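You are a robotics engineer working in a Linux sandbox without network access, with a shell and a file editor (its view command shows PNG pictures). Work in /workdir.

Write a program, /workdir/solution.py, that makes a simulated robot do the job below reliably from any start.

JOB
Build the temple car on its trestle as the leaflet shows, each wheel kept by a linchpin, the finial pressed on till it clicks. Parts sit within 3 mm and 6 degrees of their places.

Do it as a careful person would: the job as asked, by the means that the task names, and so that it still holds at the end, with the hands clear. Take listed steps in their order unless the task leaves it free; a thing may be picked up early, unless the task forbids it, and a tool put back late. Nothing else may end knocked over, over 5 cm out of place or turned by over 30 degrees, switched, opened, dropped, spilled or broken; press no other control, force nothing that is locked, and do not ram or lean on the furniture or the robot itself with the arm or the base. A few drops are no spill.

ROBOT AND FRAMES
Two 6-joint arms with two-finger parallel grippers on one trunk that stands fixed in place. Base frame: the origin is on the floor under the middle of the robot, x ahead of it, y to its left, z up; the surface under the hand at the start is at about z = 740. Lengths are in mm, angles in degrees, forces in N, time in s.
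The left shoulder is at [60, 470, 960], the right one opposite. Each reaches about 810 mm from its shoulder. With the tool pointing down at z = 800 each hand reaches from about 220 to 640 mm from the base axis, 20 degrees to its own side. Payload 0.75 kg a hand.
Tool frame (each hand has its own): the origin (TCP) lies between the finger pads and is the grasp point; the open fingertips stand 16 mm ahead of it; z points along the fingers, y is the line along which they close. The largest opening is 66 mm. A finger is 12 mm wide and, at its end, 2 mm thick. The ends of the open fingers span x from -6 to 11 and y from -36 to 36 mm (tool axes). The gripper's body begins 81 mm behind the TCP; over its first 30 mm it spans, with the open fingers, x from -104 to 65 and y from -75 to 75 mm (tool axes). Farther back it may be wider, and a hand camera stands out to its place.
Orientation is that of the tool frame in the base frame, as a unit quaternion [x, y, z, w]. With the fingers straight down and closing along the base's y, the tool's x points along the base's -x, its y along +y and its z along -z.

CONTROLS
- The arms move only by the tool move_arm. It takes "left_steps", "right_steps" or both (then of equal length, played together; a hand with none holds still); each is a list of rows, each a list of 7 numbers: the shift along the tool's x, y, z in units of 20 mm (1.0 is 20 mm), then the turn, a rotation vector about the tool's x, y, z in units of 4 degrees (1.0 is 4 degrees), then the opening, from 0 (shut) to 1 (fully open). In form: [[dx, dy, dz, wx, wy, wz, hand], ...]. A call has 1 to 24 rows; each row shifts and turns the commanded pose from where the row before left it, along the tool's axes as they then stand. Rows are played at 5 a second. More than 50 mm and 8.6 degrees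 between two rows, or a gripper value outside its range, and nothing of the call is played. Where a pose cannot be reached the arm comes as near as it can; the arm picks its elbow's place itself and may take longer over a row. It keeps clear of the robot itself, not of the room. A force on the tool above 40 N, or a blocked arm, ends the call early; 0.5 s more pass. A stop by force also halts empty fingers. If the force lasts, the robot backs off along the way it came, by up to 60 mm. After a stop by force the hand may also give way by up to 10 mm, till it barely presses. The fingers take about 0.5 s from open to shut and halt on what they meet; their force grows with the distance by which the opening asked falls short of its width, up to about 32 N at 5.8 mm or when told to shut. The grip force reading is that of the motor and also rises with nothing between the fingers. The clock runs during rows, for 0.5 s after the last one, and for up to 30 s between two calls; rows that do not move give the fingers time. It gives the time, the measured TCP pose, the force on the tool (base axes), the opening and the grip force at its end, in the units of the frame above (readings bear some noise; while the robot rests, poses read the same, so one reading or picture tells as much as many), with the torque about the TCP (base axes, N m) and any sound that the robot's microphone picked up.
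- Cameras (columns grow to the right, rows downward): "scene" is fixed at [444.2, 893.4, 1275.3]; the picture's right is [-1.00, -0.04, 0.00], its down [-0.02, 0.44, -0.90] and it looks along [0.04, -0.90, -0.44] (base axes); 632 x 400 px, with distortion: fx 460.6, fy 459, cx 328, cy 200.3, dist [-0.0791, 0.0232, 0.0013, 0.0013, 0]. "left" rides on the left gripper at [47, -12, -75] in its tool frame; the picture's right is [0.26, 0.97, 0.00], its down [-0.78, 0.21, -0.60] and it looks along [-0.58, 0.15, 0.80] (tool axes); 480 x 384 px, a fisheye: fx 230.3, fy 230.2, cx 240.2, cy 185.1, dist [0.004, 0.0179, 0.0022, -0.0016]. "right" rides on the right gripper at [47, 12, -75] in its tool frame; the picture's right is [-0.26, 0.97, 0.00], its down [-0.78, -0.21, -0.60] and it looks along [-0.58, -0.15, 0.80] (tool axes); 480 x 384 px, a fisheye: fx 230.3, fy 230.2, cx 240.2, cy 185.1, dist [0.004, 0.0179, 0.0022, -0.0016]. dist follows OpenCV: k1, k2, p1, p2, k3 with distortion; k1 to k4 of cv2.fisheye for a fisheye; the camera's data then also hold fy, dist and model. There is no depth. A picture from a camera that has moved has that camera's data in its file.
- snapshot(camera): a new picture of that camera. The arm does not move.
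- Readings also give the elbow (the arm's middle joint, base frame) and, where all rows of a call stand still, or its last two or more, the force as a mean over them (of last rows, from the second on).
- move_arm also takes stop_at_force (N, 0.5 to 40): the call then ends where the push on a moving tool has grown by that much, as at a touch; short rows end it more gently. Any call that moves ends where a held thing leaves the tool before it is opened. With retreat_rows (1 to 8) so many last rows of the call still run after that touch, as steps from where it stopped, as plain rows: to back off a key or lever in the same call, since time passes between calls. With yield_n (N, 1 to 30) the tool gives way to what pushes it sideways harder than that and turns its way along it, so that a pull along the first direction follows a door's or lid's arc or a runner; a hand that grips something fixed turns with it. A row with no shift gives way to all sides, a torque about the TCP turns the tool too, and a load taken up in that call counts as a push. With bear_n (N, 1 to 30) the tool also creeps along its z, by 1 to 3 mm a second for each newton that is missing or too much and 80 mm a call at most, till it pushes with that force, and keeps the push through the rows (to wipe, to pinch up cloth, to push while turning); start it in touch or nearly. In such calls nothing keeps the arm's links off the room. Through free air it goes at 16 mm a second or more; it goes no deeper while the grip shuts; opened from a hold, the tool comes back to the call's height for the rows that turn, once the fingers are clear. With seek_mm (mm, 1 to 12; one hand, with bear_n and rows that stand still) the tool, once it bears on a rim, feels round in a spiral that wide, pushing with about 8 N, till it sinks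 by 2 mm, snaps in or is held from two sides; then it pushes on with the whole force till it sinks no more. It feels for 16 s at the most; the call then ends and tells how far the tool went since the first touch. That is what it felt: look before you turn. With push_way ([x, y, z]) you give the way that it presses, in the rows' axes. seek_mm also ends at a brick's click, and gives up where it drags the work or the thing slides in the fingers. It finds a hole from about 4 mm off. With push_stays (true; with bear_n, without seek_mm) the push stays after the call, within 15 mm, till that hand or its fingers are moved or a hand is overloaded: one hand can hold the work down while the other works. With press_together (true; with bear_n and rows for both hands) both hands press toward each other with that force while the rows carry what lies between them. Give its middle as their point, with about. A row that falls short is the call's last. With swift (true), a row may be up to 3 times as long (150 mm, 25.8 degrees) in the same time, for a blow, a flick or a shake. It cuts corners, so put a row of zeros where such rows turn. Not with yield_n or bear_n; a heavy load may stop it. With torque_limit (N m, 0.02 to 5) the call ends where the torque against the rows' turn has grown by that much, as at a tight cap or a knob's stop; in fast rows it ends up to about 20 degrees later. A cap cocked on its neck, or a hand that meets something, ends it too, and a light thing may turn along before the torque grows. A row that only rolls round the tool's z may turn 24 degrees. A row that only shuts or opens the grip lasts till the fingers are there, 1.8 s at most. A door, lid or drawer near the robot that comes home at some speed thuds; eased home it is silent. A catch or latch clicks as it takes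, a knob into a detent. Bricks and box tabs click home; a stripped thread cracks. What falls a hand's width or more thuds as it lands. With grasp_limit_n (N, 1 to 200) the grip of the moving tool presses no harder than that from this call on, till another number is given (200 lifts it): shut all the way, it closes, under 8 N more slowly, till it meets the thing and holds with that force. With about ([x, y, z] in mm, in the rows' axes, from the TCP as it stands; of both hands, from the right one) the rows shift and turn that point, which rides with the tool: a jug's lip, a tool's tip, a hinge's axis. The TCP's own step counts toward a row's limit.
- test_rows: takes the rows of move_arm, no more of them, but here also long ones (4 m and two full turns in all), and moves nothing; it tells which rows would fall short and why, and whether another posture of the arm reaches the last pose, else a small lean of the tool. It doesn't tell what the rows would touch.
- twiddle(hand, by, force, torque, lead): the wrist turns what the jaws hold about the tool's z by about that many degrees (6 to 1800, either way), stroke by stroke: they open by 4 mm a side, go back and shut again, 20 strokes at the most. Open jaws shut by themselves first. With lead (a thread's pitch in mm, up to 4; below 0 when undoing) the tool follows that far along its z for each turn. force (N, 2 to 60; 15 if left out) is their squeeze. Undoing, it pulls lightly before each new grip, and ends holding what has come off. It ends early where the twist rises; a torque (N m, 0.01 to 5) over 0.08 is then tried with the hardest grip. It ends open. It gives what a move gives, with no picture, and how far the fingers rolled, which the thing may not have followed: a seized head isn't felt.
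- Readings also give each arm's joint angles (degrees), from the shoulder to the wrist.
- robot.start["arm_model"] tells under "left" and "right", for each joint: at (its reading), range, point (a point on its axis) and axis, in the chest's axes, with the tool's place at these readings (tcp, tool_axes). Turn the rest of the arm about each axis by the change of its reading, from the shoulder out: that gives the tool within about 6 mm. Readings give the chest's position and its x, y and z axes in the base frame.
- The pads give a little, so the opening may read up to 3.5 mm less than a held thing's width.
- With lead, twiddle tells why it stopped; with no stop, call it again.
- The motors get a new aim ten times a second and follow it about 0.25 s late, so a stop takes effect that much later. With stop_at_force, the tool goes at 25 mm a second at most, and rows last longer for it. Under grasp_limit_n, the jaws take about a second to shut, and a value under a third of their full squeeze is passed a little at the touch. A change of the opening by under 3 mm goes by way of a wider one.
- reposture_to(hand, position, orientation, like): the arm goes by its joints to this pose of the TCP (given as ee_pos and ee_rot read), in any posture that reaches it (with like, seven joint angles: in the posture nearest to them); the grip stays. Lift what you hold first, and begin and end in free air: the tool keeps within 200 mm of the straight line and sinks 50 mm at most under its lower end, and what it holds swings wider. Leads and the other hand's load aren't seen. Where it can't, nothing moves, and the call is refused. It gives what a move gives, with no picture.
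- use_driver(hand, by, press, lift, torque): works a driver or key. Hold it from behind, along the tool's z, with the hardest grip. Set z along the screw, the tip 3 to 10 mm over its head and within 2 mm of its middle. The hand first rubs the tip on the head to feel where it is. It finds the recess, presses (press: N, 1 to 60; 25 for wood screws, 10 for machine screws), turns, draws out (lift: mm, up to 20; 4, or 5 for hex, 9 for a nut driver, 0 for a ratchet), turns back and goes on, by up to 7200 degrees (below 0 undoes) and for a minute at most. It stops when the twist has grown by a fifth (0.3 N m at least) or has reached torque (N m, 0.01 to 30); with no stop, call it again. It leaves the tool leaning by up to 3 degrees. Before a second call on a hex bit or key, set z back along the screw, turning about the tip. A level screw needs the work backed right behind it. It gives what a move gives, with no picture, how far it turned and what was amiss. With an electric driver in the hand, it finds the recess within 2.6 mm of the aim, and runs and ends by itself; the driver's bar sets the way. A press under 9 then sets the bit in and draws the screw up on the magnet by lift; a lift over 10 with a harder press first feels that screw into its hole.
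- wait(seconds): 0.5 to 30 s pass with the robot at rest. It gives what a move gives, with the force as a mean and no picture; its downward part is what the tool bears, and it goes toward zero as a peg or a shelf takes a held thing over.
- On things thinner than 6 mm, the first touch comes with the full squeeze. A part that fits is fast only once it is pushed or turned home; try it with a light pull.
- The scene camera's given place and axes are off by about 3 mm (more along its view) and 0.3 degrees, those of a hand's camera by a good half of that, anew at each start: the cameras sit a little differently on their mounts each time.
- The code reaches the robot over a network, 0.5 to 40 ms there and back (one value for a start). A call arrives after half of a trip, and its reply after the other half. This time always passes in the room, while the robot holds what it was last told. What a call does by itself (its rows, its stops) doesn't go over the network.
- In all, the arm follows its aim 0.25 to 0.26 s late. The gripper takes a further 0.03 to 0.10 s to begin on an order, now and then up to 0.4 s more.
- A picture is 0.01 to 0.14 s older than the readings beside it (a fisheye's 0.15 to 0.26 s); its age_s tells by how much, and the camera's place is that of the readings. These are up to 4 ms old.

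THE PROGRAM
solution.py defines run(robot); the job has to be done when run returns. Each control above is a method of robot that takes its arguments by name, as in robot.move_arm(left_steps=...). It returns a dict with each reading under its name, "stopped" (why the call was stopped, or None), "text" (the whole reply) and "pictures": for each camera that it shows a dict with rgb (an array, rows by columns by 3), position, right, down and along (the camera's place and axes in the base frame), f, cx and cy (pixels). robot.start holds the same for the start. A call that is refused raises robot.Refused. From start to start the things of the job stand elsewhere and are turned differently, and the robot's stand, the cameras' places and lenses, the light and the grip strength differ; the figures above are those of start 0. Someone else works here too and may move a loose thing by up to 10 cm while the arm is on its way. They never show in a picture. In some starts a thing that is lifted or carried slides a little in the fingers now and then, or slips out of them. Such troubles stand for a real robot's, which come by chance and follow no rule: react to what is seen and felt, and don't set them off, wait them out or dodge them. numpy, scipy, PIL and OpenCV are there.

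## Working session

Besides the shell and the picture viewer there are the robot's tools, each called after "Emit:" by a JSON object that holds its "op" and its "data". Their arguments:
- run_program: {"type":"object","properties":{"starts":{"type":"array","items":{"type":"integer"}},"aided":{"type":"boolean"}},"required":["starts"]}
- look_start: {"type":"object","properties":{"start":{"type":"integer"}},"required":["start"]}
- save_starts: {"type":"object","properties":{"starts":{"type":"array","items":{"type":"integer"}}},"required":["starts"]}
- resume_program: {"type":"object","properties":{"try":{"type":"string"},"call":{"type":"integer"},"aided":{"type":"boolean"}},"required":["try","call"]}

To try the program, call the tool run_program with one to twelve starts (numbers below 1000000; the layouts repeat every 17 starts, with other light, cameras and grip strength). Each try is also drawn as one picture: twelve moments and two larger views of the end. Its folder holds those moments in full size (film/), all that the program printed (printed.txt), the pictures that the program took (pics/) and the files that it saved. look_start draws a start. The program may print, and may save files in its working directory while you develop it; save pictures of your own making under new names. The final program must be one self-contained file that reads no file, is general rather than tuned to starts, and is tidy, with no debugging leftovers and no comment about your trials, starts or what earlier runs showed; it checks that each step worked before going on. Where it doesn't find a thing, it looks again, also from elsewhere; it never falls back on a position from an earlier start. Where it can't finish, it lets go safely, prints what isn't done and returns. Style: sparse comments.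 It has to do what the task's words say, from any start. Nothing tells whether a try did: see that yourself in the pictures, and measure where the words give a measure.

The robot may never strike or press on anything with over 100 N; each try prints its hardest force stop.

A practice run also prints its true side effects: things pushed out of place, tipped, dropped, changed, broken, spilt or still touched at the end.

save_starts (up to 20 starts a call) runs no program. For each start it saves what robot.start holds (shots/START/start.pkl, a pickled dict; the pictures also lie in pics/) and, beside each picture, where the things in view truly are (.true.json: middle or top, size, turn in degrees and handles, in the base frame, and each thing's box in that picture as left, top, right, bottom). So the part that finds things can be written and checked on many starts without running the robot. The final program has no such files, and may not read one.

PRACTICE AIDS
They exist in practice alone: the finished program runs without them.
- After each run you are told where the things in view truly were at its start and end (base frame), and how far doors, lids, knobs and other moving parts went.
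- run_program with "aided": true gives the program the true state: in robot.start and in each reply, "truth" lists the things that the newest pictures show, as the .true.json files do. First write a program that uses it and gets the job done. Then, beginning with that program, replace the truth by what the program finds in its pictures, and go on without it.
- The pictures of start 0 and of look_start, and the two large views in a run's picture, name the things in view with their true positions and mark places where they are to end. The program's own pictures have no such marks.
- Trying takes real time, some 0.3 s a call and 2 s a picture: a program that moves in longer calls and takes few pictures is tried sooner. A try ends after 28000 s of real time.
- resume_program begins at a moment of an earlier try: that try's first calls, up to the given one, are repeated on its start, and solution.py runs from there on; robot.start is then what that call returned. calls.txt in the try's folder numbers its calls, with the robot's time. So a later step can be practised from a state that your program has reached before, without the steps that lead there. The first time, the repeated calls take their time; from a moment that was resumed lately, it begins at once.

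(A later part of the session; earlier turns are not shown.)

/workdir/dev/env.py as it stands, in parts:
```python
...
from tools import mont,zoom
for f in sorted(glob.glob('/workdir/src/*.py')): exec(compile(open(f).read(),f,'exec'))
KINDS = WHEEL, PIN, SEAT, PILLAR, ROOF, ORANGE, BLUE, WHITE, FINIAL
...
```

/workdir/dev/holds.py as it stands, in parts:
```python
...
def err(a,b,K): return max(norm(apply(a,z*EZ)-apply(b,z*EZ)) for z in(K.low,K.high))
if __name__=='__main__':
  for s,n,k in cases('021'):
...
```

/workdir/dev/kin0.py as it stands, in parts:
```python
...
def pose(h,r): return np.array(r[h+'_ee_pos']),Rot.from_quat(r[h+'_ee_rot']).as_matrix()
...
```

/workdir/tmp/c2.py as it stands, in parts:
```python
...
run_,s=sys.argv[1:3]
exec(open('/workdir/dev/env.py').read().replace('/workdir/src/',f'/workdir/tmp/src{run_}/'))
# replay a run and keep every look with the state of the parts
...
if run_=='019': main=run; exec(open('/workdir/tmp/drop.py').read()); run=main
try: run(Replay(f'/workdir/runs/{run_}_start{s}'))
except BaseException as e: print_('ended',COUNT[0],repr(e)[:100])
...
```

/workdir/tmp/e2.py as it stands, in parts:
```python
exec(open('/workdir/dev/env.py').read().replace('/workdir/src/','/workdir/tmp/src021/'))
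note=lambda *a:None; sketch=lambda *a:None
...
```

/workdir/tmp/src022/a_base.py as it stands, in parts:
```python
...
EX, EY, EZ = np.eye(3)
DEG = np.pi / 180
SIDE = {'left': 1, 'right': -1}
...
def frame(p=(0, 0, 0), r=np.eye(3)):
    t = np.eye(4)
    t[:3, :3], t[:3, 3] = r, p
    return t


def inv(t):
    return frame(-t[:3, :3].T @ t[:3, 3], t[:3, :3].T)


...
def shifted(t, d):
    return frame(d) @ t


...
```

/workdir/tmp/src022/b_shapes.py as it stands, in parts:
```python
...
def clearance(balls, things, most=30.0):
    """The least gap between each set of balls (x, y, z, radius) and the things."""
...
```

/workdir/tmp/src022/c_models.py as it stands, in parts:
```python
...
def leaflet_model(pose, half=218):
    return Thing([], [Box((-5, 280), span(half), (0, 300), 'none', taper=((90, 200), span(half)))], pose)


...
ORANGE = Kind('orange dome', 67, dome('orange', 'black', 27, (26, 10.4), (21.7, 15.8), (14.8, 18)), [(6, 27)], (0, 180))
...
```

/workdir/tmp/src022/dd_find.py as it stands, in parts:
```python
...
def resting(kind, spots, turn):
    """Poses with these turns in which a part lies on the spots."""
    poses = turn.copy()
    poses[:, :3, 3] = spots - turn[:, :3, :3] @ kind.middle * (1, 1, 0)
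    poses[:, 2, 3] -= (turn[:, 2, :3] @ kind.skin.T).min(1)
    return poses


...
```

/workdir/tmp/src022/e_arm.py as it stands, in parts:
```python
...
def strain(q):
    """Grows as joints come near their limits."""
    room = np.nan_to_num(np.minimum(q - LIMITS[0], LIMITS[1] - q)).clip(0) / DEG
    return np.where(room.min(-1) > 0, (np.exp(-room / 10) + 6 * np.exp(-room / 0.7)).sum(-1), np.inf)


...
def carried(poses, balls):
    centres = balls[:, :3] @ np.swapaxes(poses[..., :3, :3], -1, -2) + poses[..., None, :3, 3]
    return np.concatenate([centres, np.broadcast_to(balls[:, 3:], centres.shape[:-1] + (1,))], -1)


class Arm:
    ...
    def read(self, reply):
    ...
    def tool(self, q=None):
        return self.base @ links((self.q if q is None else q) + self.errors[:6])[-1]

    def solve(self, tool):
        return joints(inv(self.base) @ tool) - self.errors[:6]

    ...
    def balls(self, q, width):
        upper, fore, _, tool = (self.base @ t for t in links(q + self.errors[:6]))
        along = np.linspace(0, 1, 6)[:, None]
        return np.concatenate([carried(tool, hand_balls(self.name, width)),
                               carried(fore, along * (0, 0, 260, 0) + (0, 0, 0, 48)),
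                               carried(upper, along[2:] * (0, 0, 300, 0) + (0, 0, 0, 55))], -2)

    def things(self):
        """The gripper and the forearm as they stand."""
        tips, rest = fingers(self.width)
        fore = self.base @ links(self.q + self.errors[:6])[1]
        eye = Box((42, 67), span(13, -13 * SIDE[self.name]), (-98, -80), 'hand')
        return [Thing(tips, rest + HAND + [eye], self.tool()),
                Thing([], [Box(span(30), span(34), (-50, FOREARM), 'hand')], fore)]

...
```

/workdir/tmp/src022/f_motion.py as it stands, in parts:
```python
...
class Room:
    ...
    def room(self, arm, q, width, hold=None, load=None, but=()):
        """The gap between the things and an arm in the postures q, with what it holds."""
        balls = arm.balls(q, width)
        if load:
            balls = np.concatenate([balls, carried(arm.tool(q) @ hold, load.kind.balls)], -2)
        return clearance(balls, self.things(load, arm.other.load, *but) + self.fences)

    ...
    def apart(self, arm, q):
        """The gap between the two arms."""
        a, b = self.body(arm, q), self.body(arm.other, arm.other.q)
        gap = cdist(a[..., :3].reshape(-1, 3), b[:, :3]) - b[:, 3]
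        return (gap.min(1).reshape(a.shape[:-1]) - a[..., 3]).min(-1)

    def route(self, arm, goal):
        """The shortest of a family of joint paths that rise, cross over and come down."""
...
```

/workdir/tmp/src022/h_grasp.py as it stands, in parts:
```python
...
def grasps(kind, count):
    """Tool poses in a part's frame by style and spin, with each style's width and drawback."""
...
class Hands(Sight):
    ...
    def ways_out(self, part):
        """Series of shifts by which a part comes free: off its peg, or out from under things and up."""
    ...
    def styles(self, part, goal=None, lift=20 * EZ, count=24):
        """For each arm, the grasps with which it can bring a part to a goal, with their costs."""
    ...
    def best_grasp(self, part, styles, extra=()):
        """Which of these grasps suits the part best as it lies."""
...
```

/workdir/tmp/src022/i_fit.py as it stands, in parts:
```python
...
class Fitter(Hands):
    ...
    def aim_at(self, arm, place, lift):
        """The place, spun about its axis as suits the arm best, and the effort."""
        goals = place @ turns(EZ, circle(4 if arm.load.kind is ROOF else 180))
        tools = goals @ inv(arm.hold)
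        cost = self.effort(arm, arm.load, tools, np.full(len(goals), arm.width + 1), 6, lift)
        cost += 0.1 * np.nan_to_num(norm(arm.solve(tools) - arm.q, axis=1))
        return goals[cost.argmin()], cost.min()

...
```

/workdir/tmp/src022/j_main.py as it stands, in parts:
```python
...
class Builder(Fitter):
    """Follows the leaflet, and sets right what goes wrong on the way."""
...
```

```bash
cd /workdir && cat src/b_shapes.py | sed -n 120,180p; cat src/c_models.py
```

```text
    def __init__(self, bore, bar, at):
        super().__init__([(bore, bar + 0.02, 'hole'), (0, bar + 0.02)], at)
        self.bar = bar

    def edges(self, o, pitch):
        points, tangents = super().edges(o, pitch / 2)
        points[:, 2] = np.sqrt(self.bar ** 2 - points[:, 0] ** 2) + 0.02
        return points, tangents


class Thing:
    """Shapes with exact edges, and bulk that only hides things or stands in the way."""

    def __init__(self, shapes, bulk=(), pose=np.eye(4)):
        self.shapes, self.solids, self.pose = shapes, list(shapes) + list(bulk), pose

    @property
    def face(self):
        """The normal of a turned thing's flat faces, whose edges are lost in glare when seen at a slant."""
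        return self.pose[:3, 2] * isinstance(self.shapes[0], Lathe)


def cast(things, eye, rays):
    """Distance, paint and surface normal of the first thing on each ray."""
    far, paint, normal = np.full(len(rays), np.inf), np.zeros(len(rays), int), np.tile(EZ, (len(rays), 1))
    for thing in things:
        for shape in thing.solids:
            at = thing.pose @ shape.at
            to = apply(at, shape.middle) - eye
            gap = to @ to - shape.radius ** 2
            k = np.flatnonzero(rays @ to > np.sqrt(gap)) if gap > 0 else np.arange(len(rays))
            if len(k):
                t, p, m = shape.cast((eye - at[:3, 3]) @ at[:3, :3], rays[k] @ at[:3, :3])
                hit = t < far[k]
                k = k[hit]
                far[k], paint[k], normal[k] = t[hit], p[hit], m[hit] @ at[:3, :3].T
    return far, paint, normal


def clearance(balls, things, most=30.0):
    """The least gap between each set of balls (x, y, z, radius) and the things."""
    flat = balls.reshape(-1, 4)
    centres, reach = np.ascontiguousarray(flat[:, :3].T, np.float32), np.float32(flat[:, 3] + most)
    bounds, gap = np.vstack([centres - reach, -centres - reach]), np.full(len(flat), most)
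    extent = bounds.min(1, initial=np.inf)
    for thing in things:
        for shape in thing.solids:
            at = thing.pose @ shape.at
            box = np.float32(apply(at, shape.corners))
            box = np.concatenate([box.max(0), -box.min(0)])
            if (extent < box).all():
                k = np.flatnonzero((bounds < box[:, None]).all(0))
                gap[k] = np.minimum(gap[k], shape.distance(apply(inv(at), flat[k, :3])) - flat[k, 3])
    return gap.reshape(balls.shape[:-1]).min(-1)


def shaded(paint, normal):
    return PALETTE[paint] * (0.68 + 0.32 * normal[:, 2:])


# ---------------------------------------------------------------- the kit, in the frame of its board

DECK, AXLE, TABLE = 61.7, 31.8, -18.0


def span(half, middle=0.0):
    return middle - half, middle + half


def sockets(height):
    return [Lathe([(5.4, 0.02, 'socket'), (0, 0.02)], frame((38 * a, 38 * b, height))) for a, b in CORNERS]


def board_model():
    shapes = [Box((-194, 114), span(424), (-2, 0), 'mat'), Box(span(83.7), span(45.6), (0, 20.9), 'teak')]
    for s in (1, -1):
        shapes += [Box(span(12.9, -35), span(35.8, 182.5 * s), (0, 21.3), 'teak'),
                   Box(span(14.9, 55), span(43.8, 182.5 * s), (0, 13.1), 'teak'),
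                   Box(span(29.5, 30), span(3.8, 325 + 20 * s), (0, 8.2), 'teak')]
        shapes += [Box(span(19.6, -125), span(3.2, y + 9.6 * s), (0, 11.3), 'teak') for y in (-215, -150, 150, 215)]
    return Thing(shapes, [Box((-200, 120), span(430), (TABLE, -1), 'teak'),
                          Box((-236, 500), span(700), (-60, TABLE), 'table'),
                          Box((-260, -236), span(700), (-60, TABLE), 'none')] +
                 [Box(span(3, 80 * s), span(30), (20, 32), 'teak') for s in (1, -1)] +
                 [Box(span(2.5, 18 * s - 125), span(7, y * t), (0, 6), 'teak') for s, t in CORNERS for y in (150, 215)])


def car_model():
    shapes = [Box(span(69.9), span(49.9), (50.3, DECK), 'red'),
              Lathe([(3.8, DECK, 'beech'), (3.8, 69), (2.8, 70), (0, 70)])] + sockets(DECK)
    for a, b in CORNERS:
        shapes += [Lathe([(9.2, 40, 'yellow'), (9.2, 52.4), (6, 52.4, 'beech'), (6, 91.8), (4.5, 93.8), (0, 93.8)],
                         frame((48 * a, 0, AXLE), swing(EZ, b * EY))),
                   CrossHole(2, 6, frame((48 * a, 82 * b, AXLE)))]
    return Thing(shapes, [Box(span(76), span(50), (42, 46), 'yellow'), Box(span(68), span(48), (45, 52), 'yellow'),
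                          Box(span(64), span(36), (20, 45), 'hole')])


def leaflet_model(pose, half=218):
    return Thing([], [Box((-5, 280), span(half), (0, 300), 'none', taper=((90, 200), span(half)))], pose)


def dome(paint, band, radius, *curve):
    return [Lathe([(0, 0, 'hole'), (4.3, 0, paint), (radius - 1, 0), (radius, 1.3), (radius, 3, band),
                   (radius, 5.7, paint), *curve, (4.3, curve[-1][1], 'hole'), (0, curve[-1][1])])]


class Kind:
    """A sort of part: the heights and radii at which it may be gripped, and the tilts in which it can rest."""

    def __init__(self, name, depth, shapes, grips, rests):
        self.name, self.depth, self.shapes, self.grips, self.rests = name, depth, shapes, grips, rests
        corners = np.vstack([apply(shape.at, shape.corners) for shape in shapes])
        self.low, self.high = corners[:, 2].min(), corners[:, 2].max()
        self.middle, self.radius = EZ * (self.low + self.high) / 2, corners[:, 0].max()
        self.size = norm(corners - self.middle, axis=1).max()
        self.flips = [np.eye(4)] + [frame(2 * self.middle) @ turns(EX, np.pi)] * (rests[0] == 90)
        rng, found = np.random.default_rng(0), []
        for eye in 1000 * unit(rng.normal(size=(60, 3))):
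            rays = unit(self.middle + self.size * rng.uniform(-1, 1, (500, 3)) - eye)
            far, paint, normal = cast([Thing(shapes)], eye, rays)
            found.append(np.c_[eye + np.minimum(far, 1e4)[:, None] * rays, normal, paint][paint > 0])
        found = np.vstack(found)
        gaps, order = np.full(len(found), np.inf), [0]
        for _ in range(299):
            gaps = np.minimum(gaps, norm(found[:, :3] - found[order[-1], :3], axis=1))
            order.append(gaps.argmax())
        self.skin, self.normals, self.paints = found[order, :3], found[order, 3:6], found[order, 6].astype(int)
        near = cdist(self.skin, found[:, :3]) < max(3, self.radius / 6)
        plain = ((near & (self.paints[:, None] == found[:, 6])).sum(1) / near.sum(1)) ** 4
        plain *= (self.normals * self.skin)[:, :2].sum(1) > -1
        self.weights = plain / np.sqrt(np.bincount(self.paints, plain)[self.paints] + 5)
        self.weights /= self.weights.mean()
        self.balls = np.c_[self.skin - self.normals, np.full(len(order), 1.0)][:90]


def run_up(axis, depth, short=18):
    """The shift from a place to where its part is that far short of the mouth; level runs come in from above."""
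    return axis * (depth + short) + EZ * (1 - axis[2]) * (short - 7)


class Part(Thing):
    def __init__(self, kind, pose=None):
        super().__init__(kind.shapes, pose=pose)
        self.kind, self.fitted, self.doubtful = kind, False, False
        self.confirmed, self.losses, self.tried = 0, 0, []

    @property
    def middle(self):
        return apply(self.pose, self.kind.middle)

    def gap(self, place):
        """How far the part's middle is from that of a place, in the place's axes."""
        return apply(inv(place), self.middle) - self.kind.middle

    def sits_at(self, place):
        lean = min(angle((self.pose @ flip)[:3, 2], place[:3, 2]) for flip in self.kind.flips)
        return norm(self.gap(place)) < 2.4 and lean < 5.5 * DEG

    def way_off(self):
        """The shifts, if any, that draw the part off a peg or out of a socket of the car."""
        gaps = [(place, self.gap(place)) for kind, place in STEPS if kind is self.kind]
        return [run_up(place[:3, 2], self.kind.depth - gap[2], short) for place, gap in gaps for short in (7, 18)
                if norm(gap[:2]) < 6 and abs(gap[2]) < self.kind.depth + 12]


WHEEL = Kind('wheel', 40, [Lathe([
    (7, -9, 'yellow'), (11.8, -9), (11.8, -5.25, 'red'), (14.7, -5.25, 'green'), (18.8, -5.25, 'red'),
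    (23.2, -5.25, 'yellow'), (25.5, -5.25, 'red'), (28.4, -5.25), (28.4, 5.25), (25.5, 5.25, 'yellow'),
    (23.2, 5.25, 'red'), (18.8, 5.25, 'green'), (14.7, 5.25, 'red'), (11.8, 5.25, 'yellow'), (11.8, 9),
    (7, 9, 'hole'), (7, -9)])], [(0, 28.4), (2.5, 28.4)], (90, 0))
PIN = Kind('linchpin', 20, [Lathe([
    (0, 0, 'beech'), (1.1, 0.1), (1.9, 1.8), (1.9, 20, 'black'), (5.7, 20), (5.7, 29.5), (4.6, 33), (2.6, 35.7),
    (0, 35.7)])], [(26.5, 5.8)], (82,))
SEAT = Kind('lotus seat', 8.3, [Lathe([
    (0, 0, 'hole'), (4.3, 0, 'pink'), (15.9, 0), (15.9, 10.2), (11.3, 10.2), (11.5, 16.5), (18.3, 26), (18.3, 27.7),
    (5.6, 27.7, 'white'), (8.9, 34), (6.3, 41.8), (0, 48)])], [(6.5, 15.9), (27, 18)], (0, 86))
PILLAR = Kind('pillar', 11, [Lathe([
    (0, 0, 'beech'), (3.4, 0), (4.9, 2.3), (4.9, 11, 'green'), (8.9, 11), (8.9, 13.1, 'yellow'), (8.9, 18.2, 'green'),
    (8.9, 19.5), (6, 24.4), (7.6, 42, 'red'), (7.6, 48, 'green'), (6, 65.6), (8.9, 70.5), (8.9, 71.8, 'yellow'),
    (8.9, 76.9, 'green'), (8.9, 79), (4.9, 79, 'beech'), (4.9, 87.7), (3.4, 90), (0, 90)])],
    [(45, 7.5), (75, 8.9)], (90, 0))
ROOF = Kind('roof', 11, [Box(span(51.9), span(51.9), (0, 7.3), 'red'), Lathe([
    (29, 7.3, 'green'), (29.6, 9, 'yellow'), (29.6, 19.5), (25.7, 24.2), (4, 24.2, 'beech'), (4, 89.5), (2.8, 91),
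    (0, 91)])] + sockets(7.3), [(45, 4)], (0, 122))
ORANGE = Kind('orange dome', 67, dome('orange', 'black', 27, (26, 10.4), (21.7, 15.8), (14.8, 18)), [(6, 27)], (0, 180))
BLUE = Kind('blue dome', 49, dome('blue', 'beech', 22, (20.2, 10.7), (16.1, 15.2), (11.2, 17)), [(6, 22)], (0, 180))
WHITE = Kind('white dome', 32, dome('white', 'red', 17, (16.6, 10.5), (14, 16.7), (8.5, 22)), [(7, 17)], (0, 180))
FINIAL = Kind('finial', 10, [Lathe([
    (0, 0, 'gold'), (8.7, 0), (8.7, 10.6), (5.4, 14), (7.9, 17.5), (6.5, 21.6), (2.9, 29), (0, 35.5)])],
    [(7.5, 8.7)], (0, 92))

RACKS = [(kind, frame((x, y * s, 3))) for kind, x, ys in ((PIN, -35, (160, 205)), (PILLAR, 55, (155, 210)))
         for y in ys for s in (1, -1)]
STEPS = ([(WHEEL, frame((48 * a, 63.2 * b, AXLE), swing(EZ, b * EY))) for a, b in CORNERS] +
         [(PIN, frame((48 * a, 82 * b, 18.4))) for a, b in CORNERS] + [(SEAT, frame(62 * EZ))] +
         [(PILLAR, frame((38 * a, 38 * b, 51))) for a, b in CORNERS] +
         [(kind, frame((130.3 + z) * EZ))
          for kind, z in ((ROOF, 0), (ORANGE, 24), (BLUE, 42), (WHITE, 59), (FINIAL, 81))])
```

```bash
cd /workdir && cat > dev/state.py <<'EOF'
# state(run,start): replays a dev run with its own source and returns the Builder at the moment 'stop(builder)' says so
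import sys
def state(run_,s,script=None,upto=10**9,onprint=None):
    G={}; exec(open('/workdir/dev/env.py').read().replace('/workdir/src/',f'/workdir/tmp/src{run_}/'),G)
    keep=[]; init=G['Builder'].__init__
    def new(b,r): init(b,r); keep.append(b)
    G['Builder'].__init__=new; G['sketch']=lambda *a:None
    def note(*a):
        if G['COUNT'][0]>=upto and (onprint is None or str(a[0]).startswith(onprint)): raise EOFError
    G['note']=note; G['print']=lambda *a:None; G['main']=G['run']
    if script: exec(open(script).read(),G)
    try: G['main'](G['Replay'](f'/workdir/runs/{run_}_start{s}'))
    except BaseException as e: print('ended',G['COUNT'][0],repr(e)[:100])
    b=keep[0]
    return dict(start=b.robot.start,leaflet=b.leaflet.pose,trunk=b.trunk.pose,parts=[(p.pose,p.fitted) for p in b.parts],
        arms=[{k:v for k,v in vars(a).items() if k not in('robot','other','selfies','load')}|{'load':b.parts.index(a.load) if a.load else None} for a in b.arms])
if __name__=='__main__':
    import pickle; a=sys.argv
    pickle.dump(state(a[1],a[2],a[3] if a[3]!='-' else None,int(a[4]),a[5] if len(a)>5 else None),open(f'/workdir/tmp/state{a[1]}_{a[2]}.pkl','wb'))
EOF
cat > dev/load.py <<'EOF'
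exec(open('/workdir/dev/env.py').read())
def load(name):
    S=pickle.load(open(f'/workdir/tmp/state{name}.pkl','rb'))
    class R: start=S['start']; Refused=KeyError
    b=Builder(R); b.leaflet=leaflet_model(S['leaflet']); b.fences=[b.leaflet]; b.trunk.pose=S['trunk']
    for p,(t,f) in zip(b.parts,S['parts']): p.pose,p.fitted=t,f
    for a,d in zip(b.arms,S['arms']): vars(a).update(d); a.load=None if d['load'] is None else b.parts[d['load']]
    return b
EOF
(python dev/state.py 022 100 tmp/dome.py 84 TROUBLE & python dev/state.py 022 132 tmp/dome.py 999 & wait); python dev/state.py 022 115 tmp/dome.py 26 MODE &  python dev/state.py 022 109 tmp/dome.py 26 MODE; wait; ls -la tmp/state*
```

```text
ended 26 AttributeError("'NoneType' object has no attribute 'name'")
ended 84 EOFError()
ended 26 EOFError()
ended 30 EOFError()
-rw-r--r-- 1 agent agent 1890920 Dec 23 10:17 tmp/state022_100.pkl
-rw-r--r-- 1 agent agent 1890193 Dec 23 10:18 tmp/state022_109.pkl
-rw-r--r-- 1 agent agent 1889047 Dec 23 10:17 tmp/state022_115.pkl
-rw-r--r-- 1 agent agent 1889047 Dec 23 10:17 tmp/state022_132.pkl
```

View /workdir/runs/022_start132/pics/024_right.png

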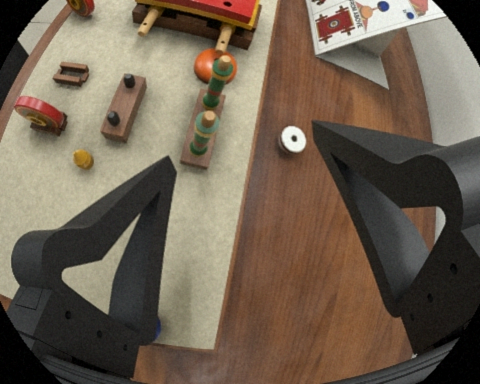

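```bash
cd /workdir && cat > tmp/g1.py <<'EOF'
exec(open('/workdir/dev/load.py').read())
for n in ('132','115','109'):
    b=load('022_'+n); part=[p for p in b.parts if p.kind is ORANGE][0]
    print(n,part.middle,[np.round(w,0).tolist() for w in b.ways_out(part)])
    arm=b.arms[1]; print(arm.errors[:6]/DEG,arm.base[:3,3])
    g=b.best_grasp(part,b.styles(part,count=72)); print(g.cost)
    T,W,C=[a.reshape((-1,)+a.shape[2:]) for a in grasps(ORANGE,72)]
    tools=part.pose@T
    for arm in b.arms:
      for way in b.ways_out(part):
        stages = [tools @ frame(-back * EZ) for back in (0, 18, 45)]
        q = arm.solve(np.array(stages + [frame(shift) @ tools for shift in np.reshape(way, (-1, 3))[-2:]]))
        st=strain(q).max(0); k=np.flatnonzero(np.isfinite(st)); 
        board, *things = *b.things(part), *b.fences
        checks = ((q[:1], [board], 8, 1.5, 0), (q[:1], things, 8, 3, -4), (q[:1], things, -2, 1.2, -4),(q[1:3], things + [board], 8, 3, -4), (q[3:], things + [board], 0, 3, -4))
        G=np.array([clearance(arm.balls(p[:, k], 54+gape) * (1, 1, 1, 1.15), some, 12.0).min(0)-least for p,some,gape,_,least in checks])
        o=np.argsort(-G.min(0))[:4]
        for i in o: print(' ',arm.name,np.round(way[-1]),'st %.1f'%st[k[i]],'c %.1f'%C[k[i]],G[:,i]+[0,-4,-4,-4,-4],'z',tools[k[i],:3,2],'y',tools[k[i],:3,1],q[0,k[i]]/DEG)
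EOF
python tmp/g1.py 2>&1 | head -70
```

```text
132 [ 48.45 -96.51   9.02] [[[0.0, 0.0, 3.0], [-40.0, 0.0, 3.0], [-40.0, 0.0, 35.0]], [[0.0, 0.0, 3.0], [40.0, 0.0, 3.0], [40.0, 0.0, 35.0]], [[0.0, 0.0, 3.0], [-28.0, -28.0, 3.0], [-28.0, -28.0, 35.0]]]
[ 0.3   0.23 -0.17 -1.49  0.71  1.35] [-451.88 -517.77  203.19]
inf
  left [-40.   0.  35.] st 1.2 c 6.2 [ -3.67 -18.61 -18.62 -17.04 -16.88] z [ 0.5  -0.31 -0.81] y [0.53 0.85 0.  ] [-48.7   68.22  36.63  13.74  40.7  -24.73]
  left [-40.   0.  35.] st 3.1 c 6.2 [ -3.67 -18.62 -18.62 -17.04 -16.89] z [ 0.52 -0.27 -0.81] y [0.45 0.89 0.  ] [-49.76  70.1   32.79  17.67  44.31 -32.09]
  left [-40.   0.  35.] st 7.0 c 6.4 [ -4.8  -18.7  -18.7  -16.25 -16.39] z [ 0.45 -0.28 -0.85] y [-0.53 -0.85 -0.  ] [-48.51  70.86  30.39  10.48  47.81 158.32]
  left [-40.   0.  35.] st 5.8 c 1.4 [ -3.36 -18.73 -18.74 -17.29 -18.16] z [ 0.71 -0.22 -0.67] y [0.29 0.96 0.  ] [-52.93  70.79  37.01  42.57  38.52 -62.2 ]
  left [40.  0. 35.] st 6.7 c 6.2 [ -6.58 -20.13 -20.13 -22.65 -21.49] z [ 0.56 -0.42 -0.72] y [0.6 0.8 0. ] [-48.05  62.12  52.9   19.24  22.22 -26.7 ]
  left [40.  0. 35.] st 6.3 c 6.2 [ -6.58 -20.12 -20.13 -22.66 -19.61] z [ 0.52 -0.46 -0.72] y [0.67 0.74 0.  ] [-46.67  61.61  53.95   8.53  20.15 -12.22]
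  left [40.  0. 35.] st 1.8 c 6.2 [ -8.15 -24.   -24.   -17.66 -21.  ] z [ 0.63 -0.39 -0.67] y [0.53 0.85 0.  ] [-49.72  61.77  55.83  39.3   19.91 -50.45]
  left [40.  0. 35.] st 1.8 c 6.2 [ -9.22 -24.87 -24.86 -21.44 -25.01] z [ 0.7  -0.36 -0.62] y [0.45 0.89 0.  ] [-51.52  62.35  57.01  58.9   21.62 -73.57]
  left [-28. -28.  35.] st 2.5 c 6.2 [ -3.67 -18.61 -18.62 -17.04 -13.67] z [ 0.5  -0.31 -0.81] y [0.53 0.85 0.  ] [-48.7   68.22  36.63  13.74  40.7  -24.73]
  left [-28. -28.  35.] st 2.2 c 6.5 [ -7.94 -19.52 -19.52 -19.57 -14.45] z [ 0.6  -0.24 -0.77] y [-0.37 -0.93 -0.  ] [-51.59  67.52  40.66  28.62  39.13 132.98]
  left [-28. -28.  35.] st 2.1 c 3.7 [ -1.64 -19.64 -19.64 -17.7  -19.56] z [ 0.25 -0.59 -0.77] y [0.92 0.39 0.  ] [-40.69  69.63  35.49 -26.75  39.99  40.81]
  left [-28. -28.  35.] st 1.1 c 1.4 [ -3.1  -19.77 -19.77 -19.66 -15.44] z [ 0.59 -0.37 -0.72] y [0.53 0.85 0.  ] [-49.03  66.33  44.1   23.68  28.6  -34.19]
  right [-40.   0.  35.] st 0.4 c 3.7 [-1.25 -5.68 -2.88  2.29 -4.49] z [ 0.56  0.18 -0.81] y [-0.31  0.95 -0.  ] [ 44.74  53.79  66.25 -29.88  30.09  48.89]
  right [-40.   0.  35.] st 0.4 c 6.2 [-1.58 -4.02 -1.43  3.69 -6.3 ] z [ 0.5   0.16 -0.85] y [-0.31  0.95 -0.  ] [ 44.44  54.02  64.05 -22.87  34.46  42.26]
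  right [-40.   0.  35.] st 0.3 c 6.2 [ 0.47 -6.45 -1.93  0.8  -2.27] z [ 0.46  0.11 -0.88] y [-0.23  0.97 -0.  ] [ 44.69  56.87  56.71 -19.39  43.3   43.02]
  right [-40.   0.  35.] st 0.3 c 6.2 [ 0.43 -6.47 -1.76  0.44 -4.35] z [ 0.52  0.12 -0.85] y [-0.23  0.97 -0.  ] [ 45.41  55.14  61.75 -25.77  37.84  49.33]
  right [40.  0. 35.] st 2.9 c 6.2 [  0.41  -7.8   -7.8   -1.95 -10.33] z [ 0.11  0.52 -0.85] y [-0.98  0.21 -0.  ] [ 31.95  58.59  54.73  32.63  46.72 -64.47]
  right [40.  0. 35.] st 4.9 c 6.2 [  0.46  -5.36  -5.36   1.27 -10.62] z [ 0.14  0.45 -0.88] y [-0.96  0.29 -0.  ] [ 33.59  58.55  53.35  25.07  47.33 -53.13]
  right [40.  0. 35.] st 0.9 c 6.2 [  0.41  -4.96  -4.96  -3.9  -10.79] z [ 0.15  0.51 -0.85] y [-0.96  0.29 -0.  ] [ 32.75  56.85  58.29  31.42  42.47 -59.35]
  right [40.  0. 35.] st 1.4 c 3.7 [  0.4  -10.42 -10.42  -4.83 -11.76] z [ 0.12  0.58 -0.81] y [-0.98  0.21 -0.  ] [ 31.5   58.42  56.77  38.87  43.77 -69.93]
  right [-28. -28.  35.] st 0.8 c 6.2 [-0.69 -2.55 -1.12  0.36 -3.87] z [ 0.66  0.22 -0.72] y [-0.31  0.95 -0.  ] [ 46.24  51.33  75.65 -56.59  22.29  76.1 ]
  right [-28. -28.  35.] st 0.4 c 6.4 [-0.88 -3.6  -1.06  5.11 -2.44] z [ 0.5   0.16 -0.85] y [ 0.31 -0.95  0.  ] [  44.72   53.38   66.15  -23.95   33.23 -136.27]
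  right [-28. -28.  35.] st 0.7 c 6.2 [-0.96 -1.94  2.49  5.54 -2.69] z [ 0.61  0.2  -0.77] y [-0.31  0.95 -0.  ] [ 45.65  51.84  72.32 -42.27  25.07  61.71]
  right [-28. -28.  35.] st 0.6 c 6.2 [-1.26 -2.4   1.81  5.89 -0.59] z [ 0.56  0.18 -0.81] y [-0.31  0.95 -0.  ] [ 45.05  52.72  68.48 -31.14  29.26  50.54]
115 [ 48.51 -96.31   9.06] [[[0.0, 0.0, 3.0], [-40.0, 0.0, 3.0], [-40.0, 0.0, 35.0]], [[0.0, 0.0, 3.0], [40.0, 0.0, 3.0], [40.0, 0.0, 35.0]], [[0.0, 0.0, 3.0], [-28.0, -28.0, 3.0], [-28.0, -28.0, 35.0]]]
[ 0.31  0.28 -0.21 -1.39  0.87  1.24] [-451.2  -517.74  202.58]
22.807082479709333
  left [-40.   0.  35.] st 6.0 c 3.7 [ -3.18 -18.65 -18.65 -17.1  -16.96] z [ 0.5  -0.32 -0.81] y [0.54 0.84 0.  ] [-48.46  70.8   31.46  12.86  42.92 -23.05]
  left [-40.   0.  35.] st 1.2 c 6.2 [ -3.69 -18.67 -18.67 -17.13 -16.98] z [ 0.5  -0.32 -0.81] y [0.54 0.84 0.  ] [-48.63  67.99  37.18  13.8   40.14 -24.37]
  left [-40.   0.  35.] st 2.3 c 6.2 [ -3.71 -18.69 -18.69 -17.15 -17.  ] z [ 0.52 -0.27 -0.81] y [0.46 0.89 0.  ] [-49.69  69.76  33.59  17.85  43.6  -31.89]
  left [-40.   0.  35.] st 3.9 c 1.4 [ -3.42 -18.88 -18.88 -17.19 -18.02] z [ 0.71 -0.22 -0.67] y [0.3  0.95 0.  ] [-52.85  70.42  37.91  43.28  37.71 -62.64]
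  left [40.  0. 35.] st 5.6 c 6.2 [ -6.6  -20.22 -20.23 -22.34 -21.6 ] z [ 0.55 -0.42 -0.72] y [0.61 0.79 0.  ] [-47.93  62.06  53.12  18.97  21.78 -25.99]
  left [40.  0. 35.] st 2.7 c 6.2 [ -8.18 -24.12 -24.12 -18.18 -21.12] z [ 0.63 -0.4  -0.67] y [0.54 0.84 0.  ] [-49.59  61.69  56.12  39.61  19.34 -50.33]
  left [40.  0. 35.] st 5.6 c 6.2 [ -8.2  -24.14 -24.14 -16.91 -21.14] z [ 0.66 -0.34 -0.67] y [0.46 0.89 0.  ] [-50.99  62.96  53.47  44.45  24.25 -58.72]
  left [40.  0. 35.] st 6.8 c 3.7 [ -6.72 -24.75 -23.83 -21.27 -24.72] z [ 0.7  -0.36 -0.61] y [0.46 0.89 0.  ] [-51.13  63.57  54.55  56.63  21.59 -70.5 ]
  left [-28. -28.  35.] st 2.0 c 6.2 [ -3.69 -18.67 -18.67 -17.13 -13.78] z [ 0.5  -0.32 -0.81] y [0.54 0.84 0.  ] [-48.63  67.99  37.18  13.8   40.14 -24.37]
  left [-28. -28.  35.] st 1.7 c 6.5 [ -8.15 -19.36 -19.36 -19.41 -15.2 ] z [ 0.6  -0.25 -0.76] y [-0.38 -0.92 -0.  ] [-51.5   67.24  41.35  28.99  38.42 132.98]
  left [-28. -28.  35.] st 2.4 c 3.7 [ -1.95 -19.82 -19.82 -16.93 -19.38] z [ 0.25 -0.59 -0.76] y [0.92 0.38 0.  ] [-40.61  69.82  35.14 -26.88  40.3   41.37]
  left [-28. -28.  35.] st 1.7 c 1.4 [ -3.23 -19.87 -19.46 -15.61 -13.42] z [ 0.62 -0.32 -0.72] y [0.46 0.89 0.  ] [-50.11  67.66  41.48  29.04  32.1  -42.47]
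  right [-40.   0.  35.] st 0.4 c 3.7 [-0.98 -4.98 -2.17  3.02 -4.57] z [ 0.56  0.18 -0.81] y [-0.3   0.95 -0.  ] [ 44.96  53.76  66.29 -30.85  30.3   50.31]
  right [-40.   0.  35.] st 0.4 c 6.2 [-1.12 -3.32 -0.71  4.42 -6.19] z [ 0.51  0.16 -0.85] y [-0.3   0.95 -0.  ] [ 44.66  53.97  64.11 -23.76  34.57  43.61]
  right [-40.   0.  35.] st 0.5 c 1.4 [-1.27 -6.04 -3.11  2.03 -6.51] z [ 0.62  0.19 -0.76] y [-0.3   0.95 -0.  ] [ 45.28  53.68  68.33 -39.93  26.63  59.06]
  right [-40.   0.  35.] st 0.4 c 6.2 [ 0.37 -7.05 -2.27 -0.06 -6.63] z [ 0.58  0.13 -0.81] y [-0.22  0.98 -0.  ] [ 46.35  53.88  66.04 -34.64  33.51  58.63]
  right [40.  0. 35.] st 1.6 c 6.2 [ 0.36 -7.47 -7.47 -1.69 -9.73] z [ 0.12  0.52 -0.85] y [-0.98  0.22 -0.  ] [ 32.12  58.1   55.62  32.32  45.76 -63.82]
  right [40.  0. 35.] st 0.8 c 6.2 [  0.36  -4.92  -4.92  -4.2  -11.15] z [ 0.16  0.5  -0.85] y [-0.95  0.3  -0.  ] [ 32.93  56.42  59.07  31.03  41.57 -58.59]
  right [40.  0. 35.] st 2.2 c 6.2 [  0.4   -5.49  -5.49   0.54 -11.32] z [ 0.14  0.45 -0.88] y [-0.95  0.3  -0.  ] [ 33.76  58.1   54.16  24.64  46.47 -52.33]
  right [40.  0. 35.] st 2.3 c 6.2 [  0.47  -7.35  -9.24  -7.82 -11.83] z [ 0.19  0.36 -0.91] y [-0.89  0.46 -0.  ] [ 36.01  57.94  53.21  15.29  46.86 -34.73]
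  right [-28. -28.  35.] st 0.7 c 6.2 [-0.52 -2.69  1.78  5.17 -3.31] z [ 0.62  0.19 -0.76] y [-0.3   0.95 -0.  ] [ 45.89  51.83  72.31 -43.2   25.43  63.09]
  right [-28. -28.  35.] st 0.4 c 6.4 [-0.65 -3.41 -0.34  4.35 -3.16] z [ 0.51  0.16 -0.85] y [ 0.3  -0.95  0.  ] [  44.94   53.34   66.2   -24.86   33.37 -134.89]
  right [-28. -28.  35.] st 0.8 c 6.2 [-0.44 -2.41 -1.01  0.16 -4.69] z [ 0.67  0.21 -0.72] y [-0.3   0.95 -0.  ] [ 46.5   51.34  75.61 -57.25  22.77  77.22]
  right [-28. -28.  35.] st 0.5 c 6.2 [-0.81 -3.07  1.11  5.27 -1.01] z [ 0.56  0.18 -0.81] y [-0.3   0.95 -0.  ] [ 45.28  52.7   68.5  -32.11  29.49  51.97]
109 [  2.91 -91.24   9.05] [[[0.0, 0.0, 35.0]]]
[-0.07 -0.13 -0.38  0.   -0.71  1.63] [-458.05 -568.26  203.19]
20.745582308405226
  left [ 0.  0. 35.] st 6.8 c 4.0 [ -3.9  -10.15 -10.09  -9.74   5.42] z [ 0.62  0.19 -0.76] y [ 0.28 -0.96 -0.01] [-57.63  70.92  33.76  39.99  67.1   87.86]
  left [ 0.  0. 35.] st 4.4 c 6.5 [ -2.01 -10.34 -10.02  -9.61   7.33] z [ 0.57  0.17 -0.81] y [ 0.28 -0.96 -0.01] [-57.14  70.53  32.75  35.4   68.13  90.65]
  left [ 0.  0. 35.] st 6.6 c 4.0 [ -6.18 -10.41  -8.79  -8.62   4.82] z [ 0.67  0.2  -0.72] y [ 0.28 -0.96 -0.01] [-58.64  70.91  35.77  44.81  66.33  84.09]
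  left [ 0.  0. 35.] st 3.1 c 6.2 [ -2.2  -10.14 -11.16  -8.03   7.18] z [ 0.67  0.2  -0.72] y [-0.28  0.96  0.01] [-58.77  70.17  36.35  44.76  66.53 -95.87]
  right [ 0.  0. 35.] st 0.7 c 6.5 [ 0.43 -1.96 -1.18  3.07  9.32] z [ 0.28  0.64 -0.71] y [ 0.92 -0.4   0.  ] [ 39.68  52.48  74.91  58.34  22.34 101.76]
  right [ 0.  0. 35.] st 0.6 c 6.5 [ 0.38 -3.55 -0.83  3.63  9.39] z [ 0.26  0.59 -0.76] y [ 0.92 -0.4   0.  ] [ 40.22  52.9   71.66  43.27  25.24 116.89]
  right [ 0.  0. 35.] st 0.5 c 6.5 [ 0.41 -4.   -3.12 -0.19  4.28] z [ 0.22  0.66 -0.71] y [ 0.95 -0.32  0.  ] [38.32 53.69 72.31 57.89 27.4  98.09]
  right [ 0.  0. 35.] st 0.4 c 6.2 [ 0.41 -4.68 -1.5   0.14  9.08] z [ 0.19  0.44 -0.88] y [-0.92  0.4  -0.  ] [ 42.15  57.6   55.73  16.75  42.65 -36.21]
```

```bash
cd /workdir && cat > tmp/g2.py <<'EOF'
exec(open('/workdir/dev/load.py').read())
b=load('022_100'); a=b.arms[1]; part=a.load
print([x.q/DEG for x in b.arms],[x.tool()[:3,3] for x in b.arms],[x.busy for x in b.arms])
print('apart',b.apart(a,a.q),'room',b.room(a,a.q[None],a.gape,a.hold,part),b.room(a.other,a.other.q[None],a.other.gape))
st=resting(ORANGE,np.array([-40,-345,0.]),np.eye(4)[None])[0]
goal,c=b.aim_at(a,st,18*EZ); q=a.solve(shifted(goal,18*EZ)@inv(a.hold)); print(c,q/DEG,b.apart(a,q),b.room(a,q[None],a.gape,a.hold,part))
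print(b.route(a,q))
for x in b.arms:
    g=np.array([-10 * SIDE[x.name], 0, 95, 0, 60, 0]) * DEG; print(b.route(x,g))
for th in b.things(part)+b.fences:
    print(getattr(getattr(th,'kind',0),'name',''),clearance(a.balls(a.q[None],a.gape),[th]),clearance(carried(part.pose[None],part.kind.balls),[th]),end='; ')
EOF
python tmp/g2.py 2>&1 | head -70
```

```text
[array([-66.23,  56.58,  54.56,  66.41,  29.68, -29.59]), array([ 61.12,  31.21,  67.07, -57.2 ,  54.31,  71.93])] [array([ -89.03, -193.64,  110.61]), array([-38.71, -61.71, 276.29])] [False, False]
apart 58.84330082750992 room [30.] [30.]
1.4553424481469466 [ 46.84  42.04 101.27 -70.15  65.85 137.44] -28.283748551440645 [17.81]
None
None
[[ 1.07  0.54  1.17 -1.    0.95  1.26]
 [ 0.17  0.    1.66  0.    1.05  0.  ]]
 [30.] [30.];  [30.] [30.];  [30.] [30.]; linchpin [30.] [30.]; linchpin [30.] [30.]; linchpin [30.] [30.]; linchpin [30.] [30.]; pillar [30.] [30.]; pillar [30.] [30.]; pillar [30.] [30.]; pillar [30.] [30.]; roof [30.] [30.]; blue dome [30.] [30.]; lotus seat [30.] [30.]; wheel [30.] [30.]; wheel [30.] [30.]; wheel [30.] [30.]; wheel [30.] [30.]; finial [30.] [30.]; white dome [30.] [30.];  [30.] [30.]; 
```

```bash
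cd /workdir && cat dev/ed.py; cat dev/fake.py | cut -c1-240
```

```text
def sub(p,old,new):
    p='/workdir/src/'+p; s=open(p).read(); assert s.count(old)==1,(p,s.count(old),old); open(p,'w').write(s.replace(old,new))
def between(p,a,b,new):
    p='/workdir/src/'+p; s=open(p).read(); i=s.index(a); j=s.index(b,i+1) if b else len(s); open(p,'w').write(s[:i]+new+s[j:])
exec(open('/workdir/dev/env.py').read())
OFF={2:(0,100),4:(50,0),5:(0,-100),6:(0,-100),9:(0,-100),7:(0,50),16:(0,50),8:(50,-50)}
class Fake:
    """kinematic stand-in with ray-cast pictures, for catching logic errors"""
    class Refused(Exception): pass
    def __init__(s,n):
        s.start=pickle.load(open(f'/workdir/shots/{n%17}/start.pkl','rb')); s.r=dict(s.start,stopped=None,text=''); s.last=s.r
        s.w=Room(s); s.B=frame(-np.r_[np.array((514,48))+OFF.get(n%17,0),758]); s.w.anchor(s.B,s.w.arms); s.w.fences=[]
        s.w.parts=[Part([K for K in KINDS if K.name==k][0],p) for k,p in pickle.load(open(f'/workdir/tmp/parts{n}.pkl','rb')) if p is not None]
        s.arms={a.name:a for a in s.w.arms}; s.hook=None; s.worst={}
    def done(s,text=''):
        for h,a in s.arms.items():
            T=a.shoulder@links(a.q)[-1]; s.r[h+'_ee_pos']=T[:3,3]; s.r[h+'_ee_rot']=Rotation.from_matrix(T[:3,:3]).as_quat(); s.r[h+'_width']=a.width
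        COUNT[0]+=1; s.r['text']=text; s.r['heard']='snap' if text else None; s.r['clock']+=.5; s.last=dict(s.r)
        if s.hook: s.hook(s)
        assert COUNT[0]<2200
        return s.last
    def go(s,a,q):
        a.aim=q; a.way=np.ones(6); lo=q-a.lead(q); a.way=-a.way; a.q=np.clip(a.q,lo,q-a.lead(q))
        if a.load: a.load.pose=a.tool()@a.hold
    def reposture_to(s,hand,position,orientation,like):
        a=s.arms[hand]; s.go(a,joints(inv(a.shoulder)@frame(position,Rotation.from_quat(orientation).as_matrix()))); return s.done()
    def wait(s,seconds): return s.done()
    def move_arm(s,**k):
        text=''
        for h,a in s.arms.items():
            for r in np.array(k.get(h+'_steps',[])):
                assert norm(r[:3])<2.5 and norm(r[3:6])<2.15 and 0<=r[6]<=1,r
                s.go(a,joints(links(a.aim)[-1]@frame(r[:3]*20,rot(r[3:6]*4*DEG)))); s.r['clock']+=.2; w=r[6]*66
                if a.load and w>a.width+1:
                    p,a.load=a.load,None
                    if a.other.load is not p:
                        for K,g in STEPS:
                            if K is p.kind and norm(apply(g,K.middle)-p.middle)<3: p.pose=shifted(p.pose,apply(g,K.middle)-p.middle); break
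                        else: g=clearance(carried(p.pose[None],p.kind.balls),s.w.things(p))[0]; print('   FAKE: released',p.kind.name,p.middle,'gap',round(g,1)); p.pose=shifted(p.pose,-g*EZ)
                if not a.load:
                    for p in s.w.parts:
                        x=apply(inv(a.tool())@p.pose,p.kind.skin); x=x[(abs(x[:,0]-3.4)<6+.3*(16.8-x[:,2]))&(x[:,2]<16.8)&(x[:,2]>-10)&(abs(x[:,1])<a.width/2+2)]
                        if len(x) and w<np.ptp(x[:,1])-1.5 and w<a.width:
                            a.load=p; a.hold=shifted(inv(a.tool())@p.pose,-EY*(x[:,1].max()+x[:,1].min())/2); w=np.ptp(x[:,1])-.5; break
                    a.width=w
                elif a.load.kind is FINIAL and norm(a.load.pose[:3,3]-STEPS[-1][1][:3,3])<2: text='click'
                g=s.w.room(a,a.q[None],a.width,but=(a.load,))[0]
                if g<s.worst.get(COUNT[0]//20,0.5)-1.5: print('   FAKE: touch',h,COUNT[0],round(g,1)); s.worst[COUNT[0]//20]=g
        return s.done(text)
    def snapshot(s,camera):
        pic=dict(s.start['pictures'][camera]); v=View(pic); a=s.arms[camera]; v.pose=a.tool()@a.mount
        vv,u=np.indices(v.raw.shape[:2]); far,paint,normal=cast(s.w.things()+a.things()+a.other.things(),v.pose[:3,3],v.rays(np.dstack([u,vv])))
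        pic['rgb']=cv2.GaussianBlur((shaded(paint,normal)*PAINTS['mat']).reshape(v.raw.shape),(0,0),.7).clip(7,255).astype(np.uint8)
        return dict(s.done(),pictures={camera:pic})
```

```bash
cd /workdir && ls shots | tr '\n' ' '; python - <<'EOF'
import json,glob,numpy as np
off={2:(0,100),4:(50,0),5:(0,-100),6:(0,-100),9:(0,-100),7:(0,50),16:(0,50),8:(50,-50)}
f=glob.glob('/workdir/shots/1/pics/*.true.json')+glob.glob('/workdir/shots/1/*.true.json'); print(f); print(str(json.load(open(f[0])))[:600])
EOF
for s in 112 113 114 115 116 120 121 129 130; do echo -n "$((s%17)): "; grep -E '^2[0-9] found (orange|blue|white|finial|lotus|roof)' runs/021_start$s/printed.txt | sed -E 's/^[0-9]+ found ([a-z])[a-z ]+ [0-9.]+ \(\[([^]]*)\] \[[^ ]+ [^ ]+ ([^]]*)\]\)/\1 \2 u\3/' | sed -E 's/([0-9])\.[0-9] /\1 /g' | tr '\n' '|'; echo; done
```

```text
0 1 10 11 12 13 14 15 16 2 3 4 5 6 7 8 9 ['/workdir/shots/1/pics/000_scene.true.json', '/workdir/shots/1/pics/000_right.true.json', '/workdir/shots/1/pics/000_left.true.json']
{'time_s': 0.0, 'things': [{'name': 'red wheel', 'centre': [392.0, 126.0, 786.0], 'size': [18.0, 57.0, 57.0], 'yaw': -83.0, 'tilt': 0, 'foot_top_z': [758.0, 815.0], 'box': [326, 258, 359, 291]}, {'name': 'black linchpin', 'centre': [479.0, 208.0, 779.0], 'size': [12.0, 12.0, 36.0], 'yaw': -90.0, 'tilt': 0, 'foot_top_z': [761.0, 797.0], 'box': [271, 276, 278, 286]}, {'name': 'red wheel', 'centre': [404.0, 294.0, 786.0], 'size': [18.0, 57.0, 57.0], 'yaw': -104.0, 'tilt': 0, 'foot_top_z': [758.0, 815.0], 'box': [270, 294, 301, 334]}, {'name': 'black linchpin', 'centre': [479.0, 253.0, 779.0], 'si
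10: r 30 325 54 u1.0|o 129 -382 5 u0.8|b 129 -239 3 u0.7|l 115 197 23 u1.0|f -65 -301 17 u1.0|w -72 -258 10 u1.0|
11: r -142 348 45 u1.0|o -210 -228 5 u0.8|b 149 -333 -9 u1.0|l 144 162 -0 u0.1|f -2 -386 17 u1.0|w -125 -77 11 u1.0|
12: r -157 311 45 u1.0|o -9 -278 8 u1.0|b -61 -440 2 u0.7|l -54 379 24 u1.0|f 41 -243 17 u1.0|w -213 -291 1 u0.7|
13: r 30 325 54 u1.0|o 48 -96 9 u1.0|b 30 -402 8 u1.0|l -122 369 24 u1.0|f -60 -248 17 u1.0|w 165 -160 -7 u-1.0|
14: r 29 325 54 u1.0|o -187 -115 9 u1.0|b -139 -364 9 u1.0|l -119 64 23 u1.0|f 41 -335 17 u1.0|w 115 -290 11 u1.0|
1: r -71 353 45 u1.0|o 150 -288 -8 u1.0|b 52 -374 8 u1.0|l 145 203 -0 u0.1|f -20 -312 17 u1.0|w -198 -106 11 u1.0|
2: r 30 325 54 u1.0|o 81 -393 9 u1.0|b -97 -117 9 u1.0|l -158 172 24 u1.0|f -95 -246 17 u1.0|w -11 -419 11 u1.0|
10: r 30 325 54 u1.0|o 130 -383 4 u0.8|b 129 -240 3 u0.7|l 115 197 23 u1.0|f -64 -301 17 u1.0|w -72 -258 11 u1.0|
11: r -141 348 45 u1.0|o -210 -228 4 u0.8|b 149 -333 -9 u1.0|l 144 163 -0 u0.1|f -2 -386 17 u1.0|w -126 -76 11 u1.0|
```

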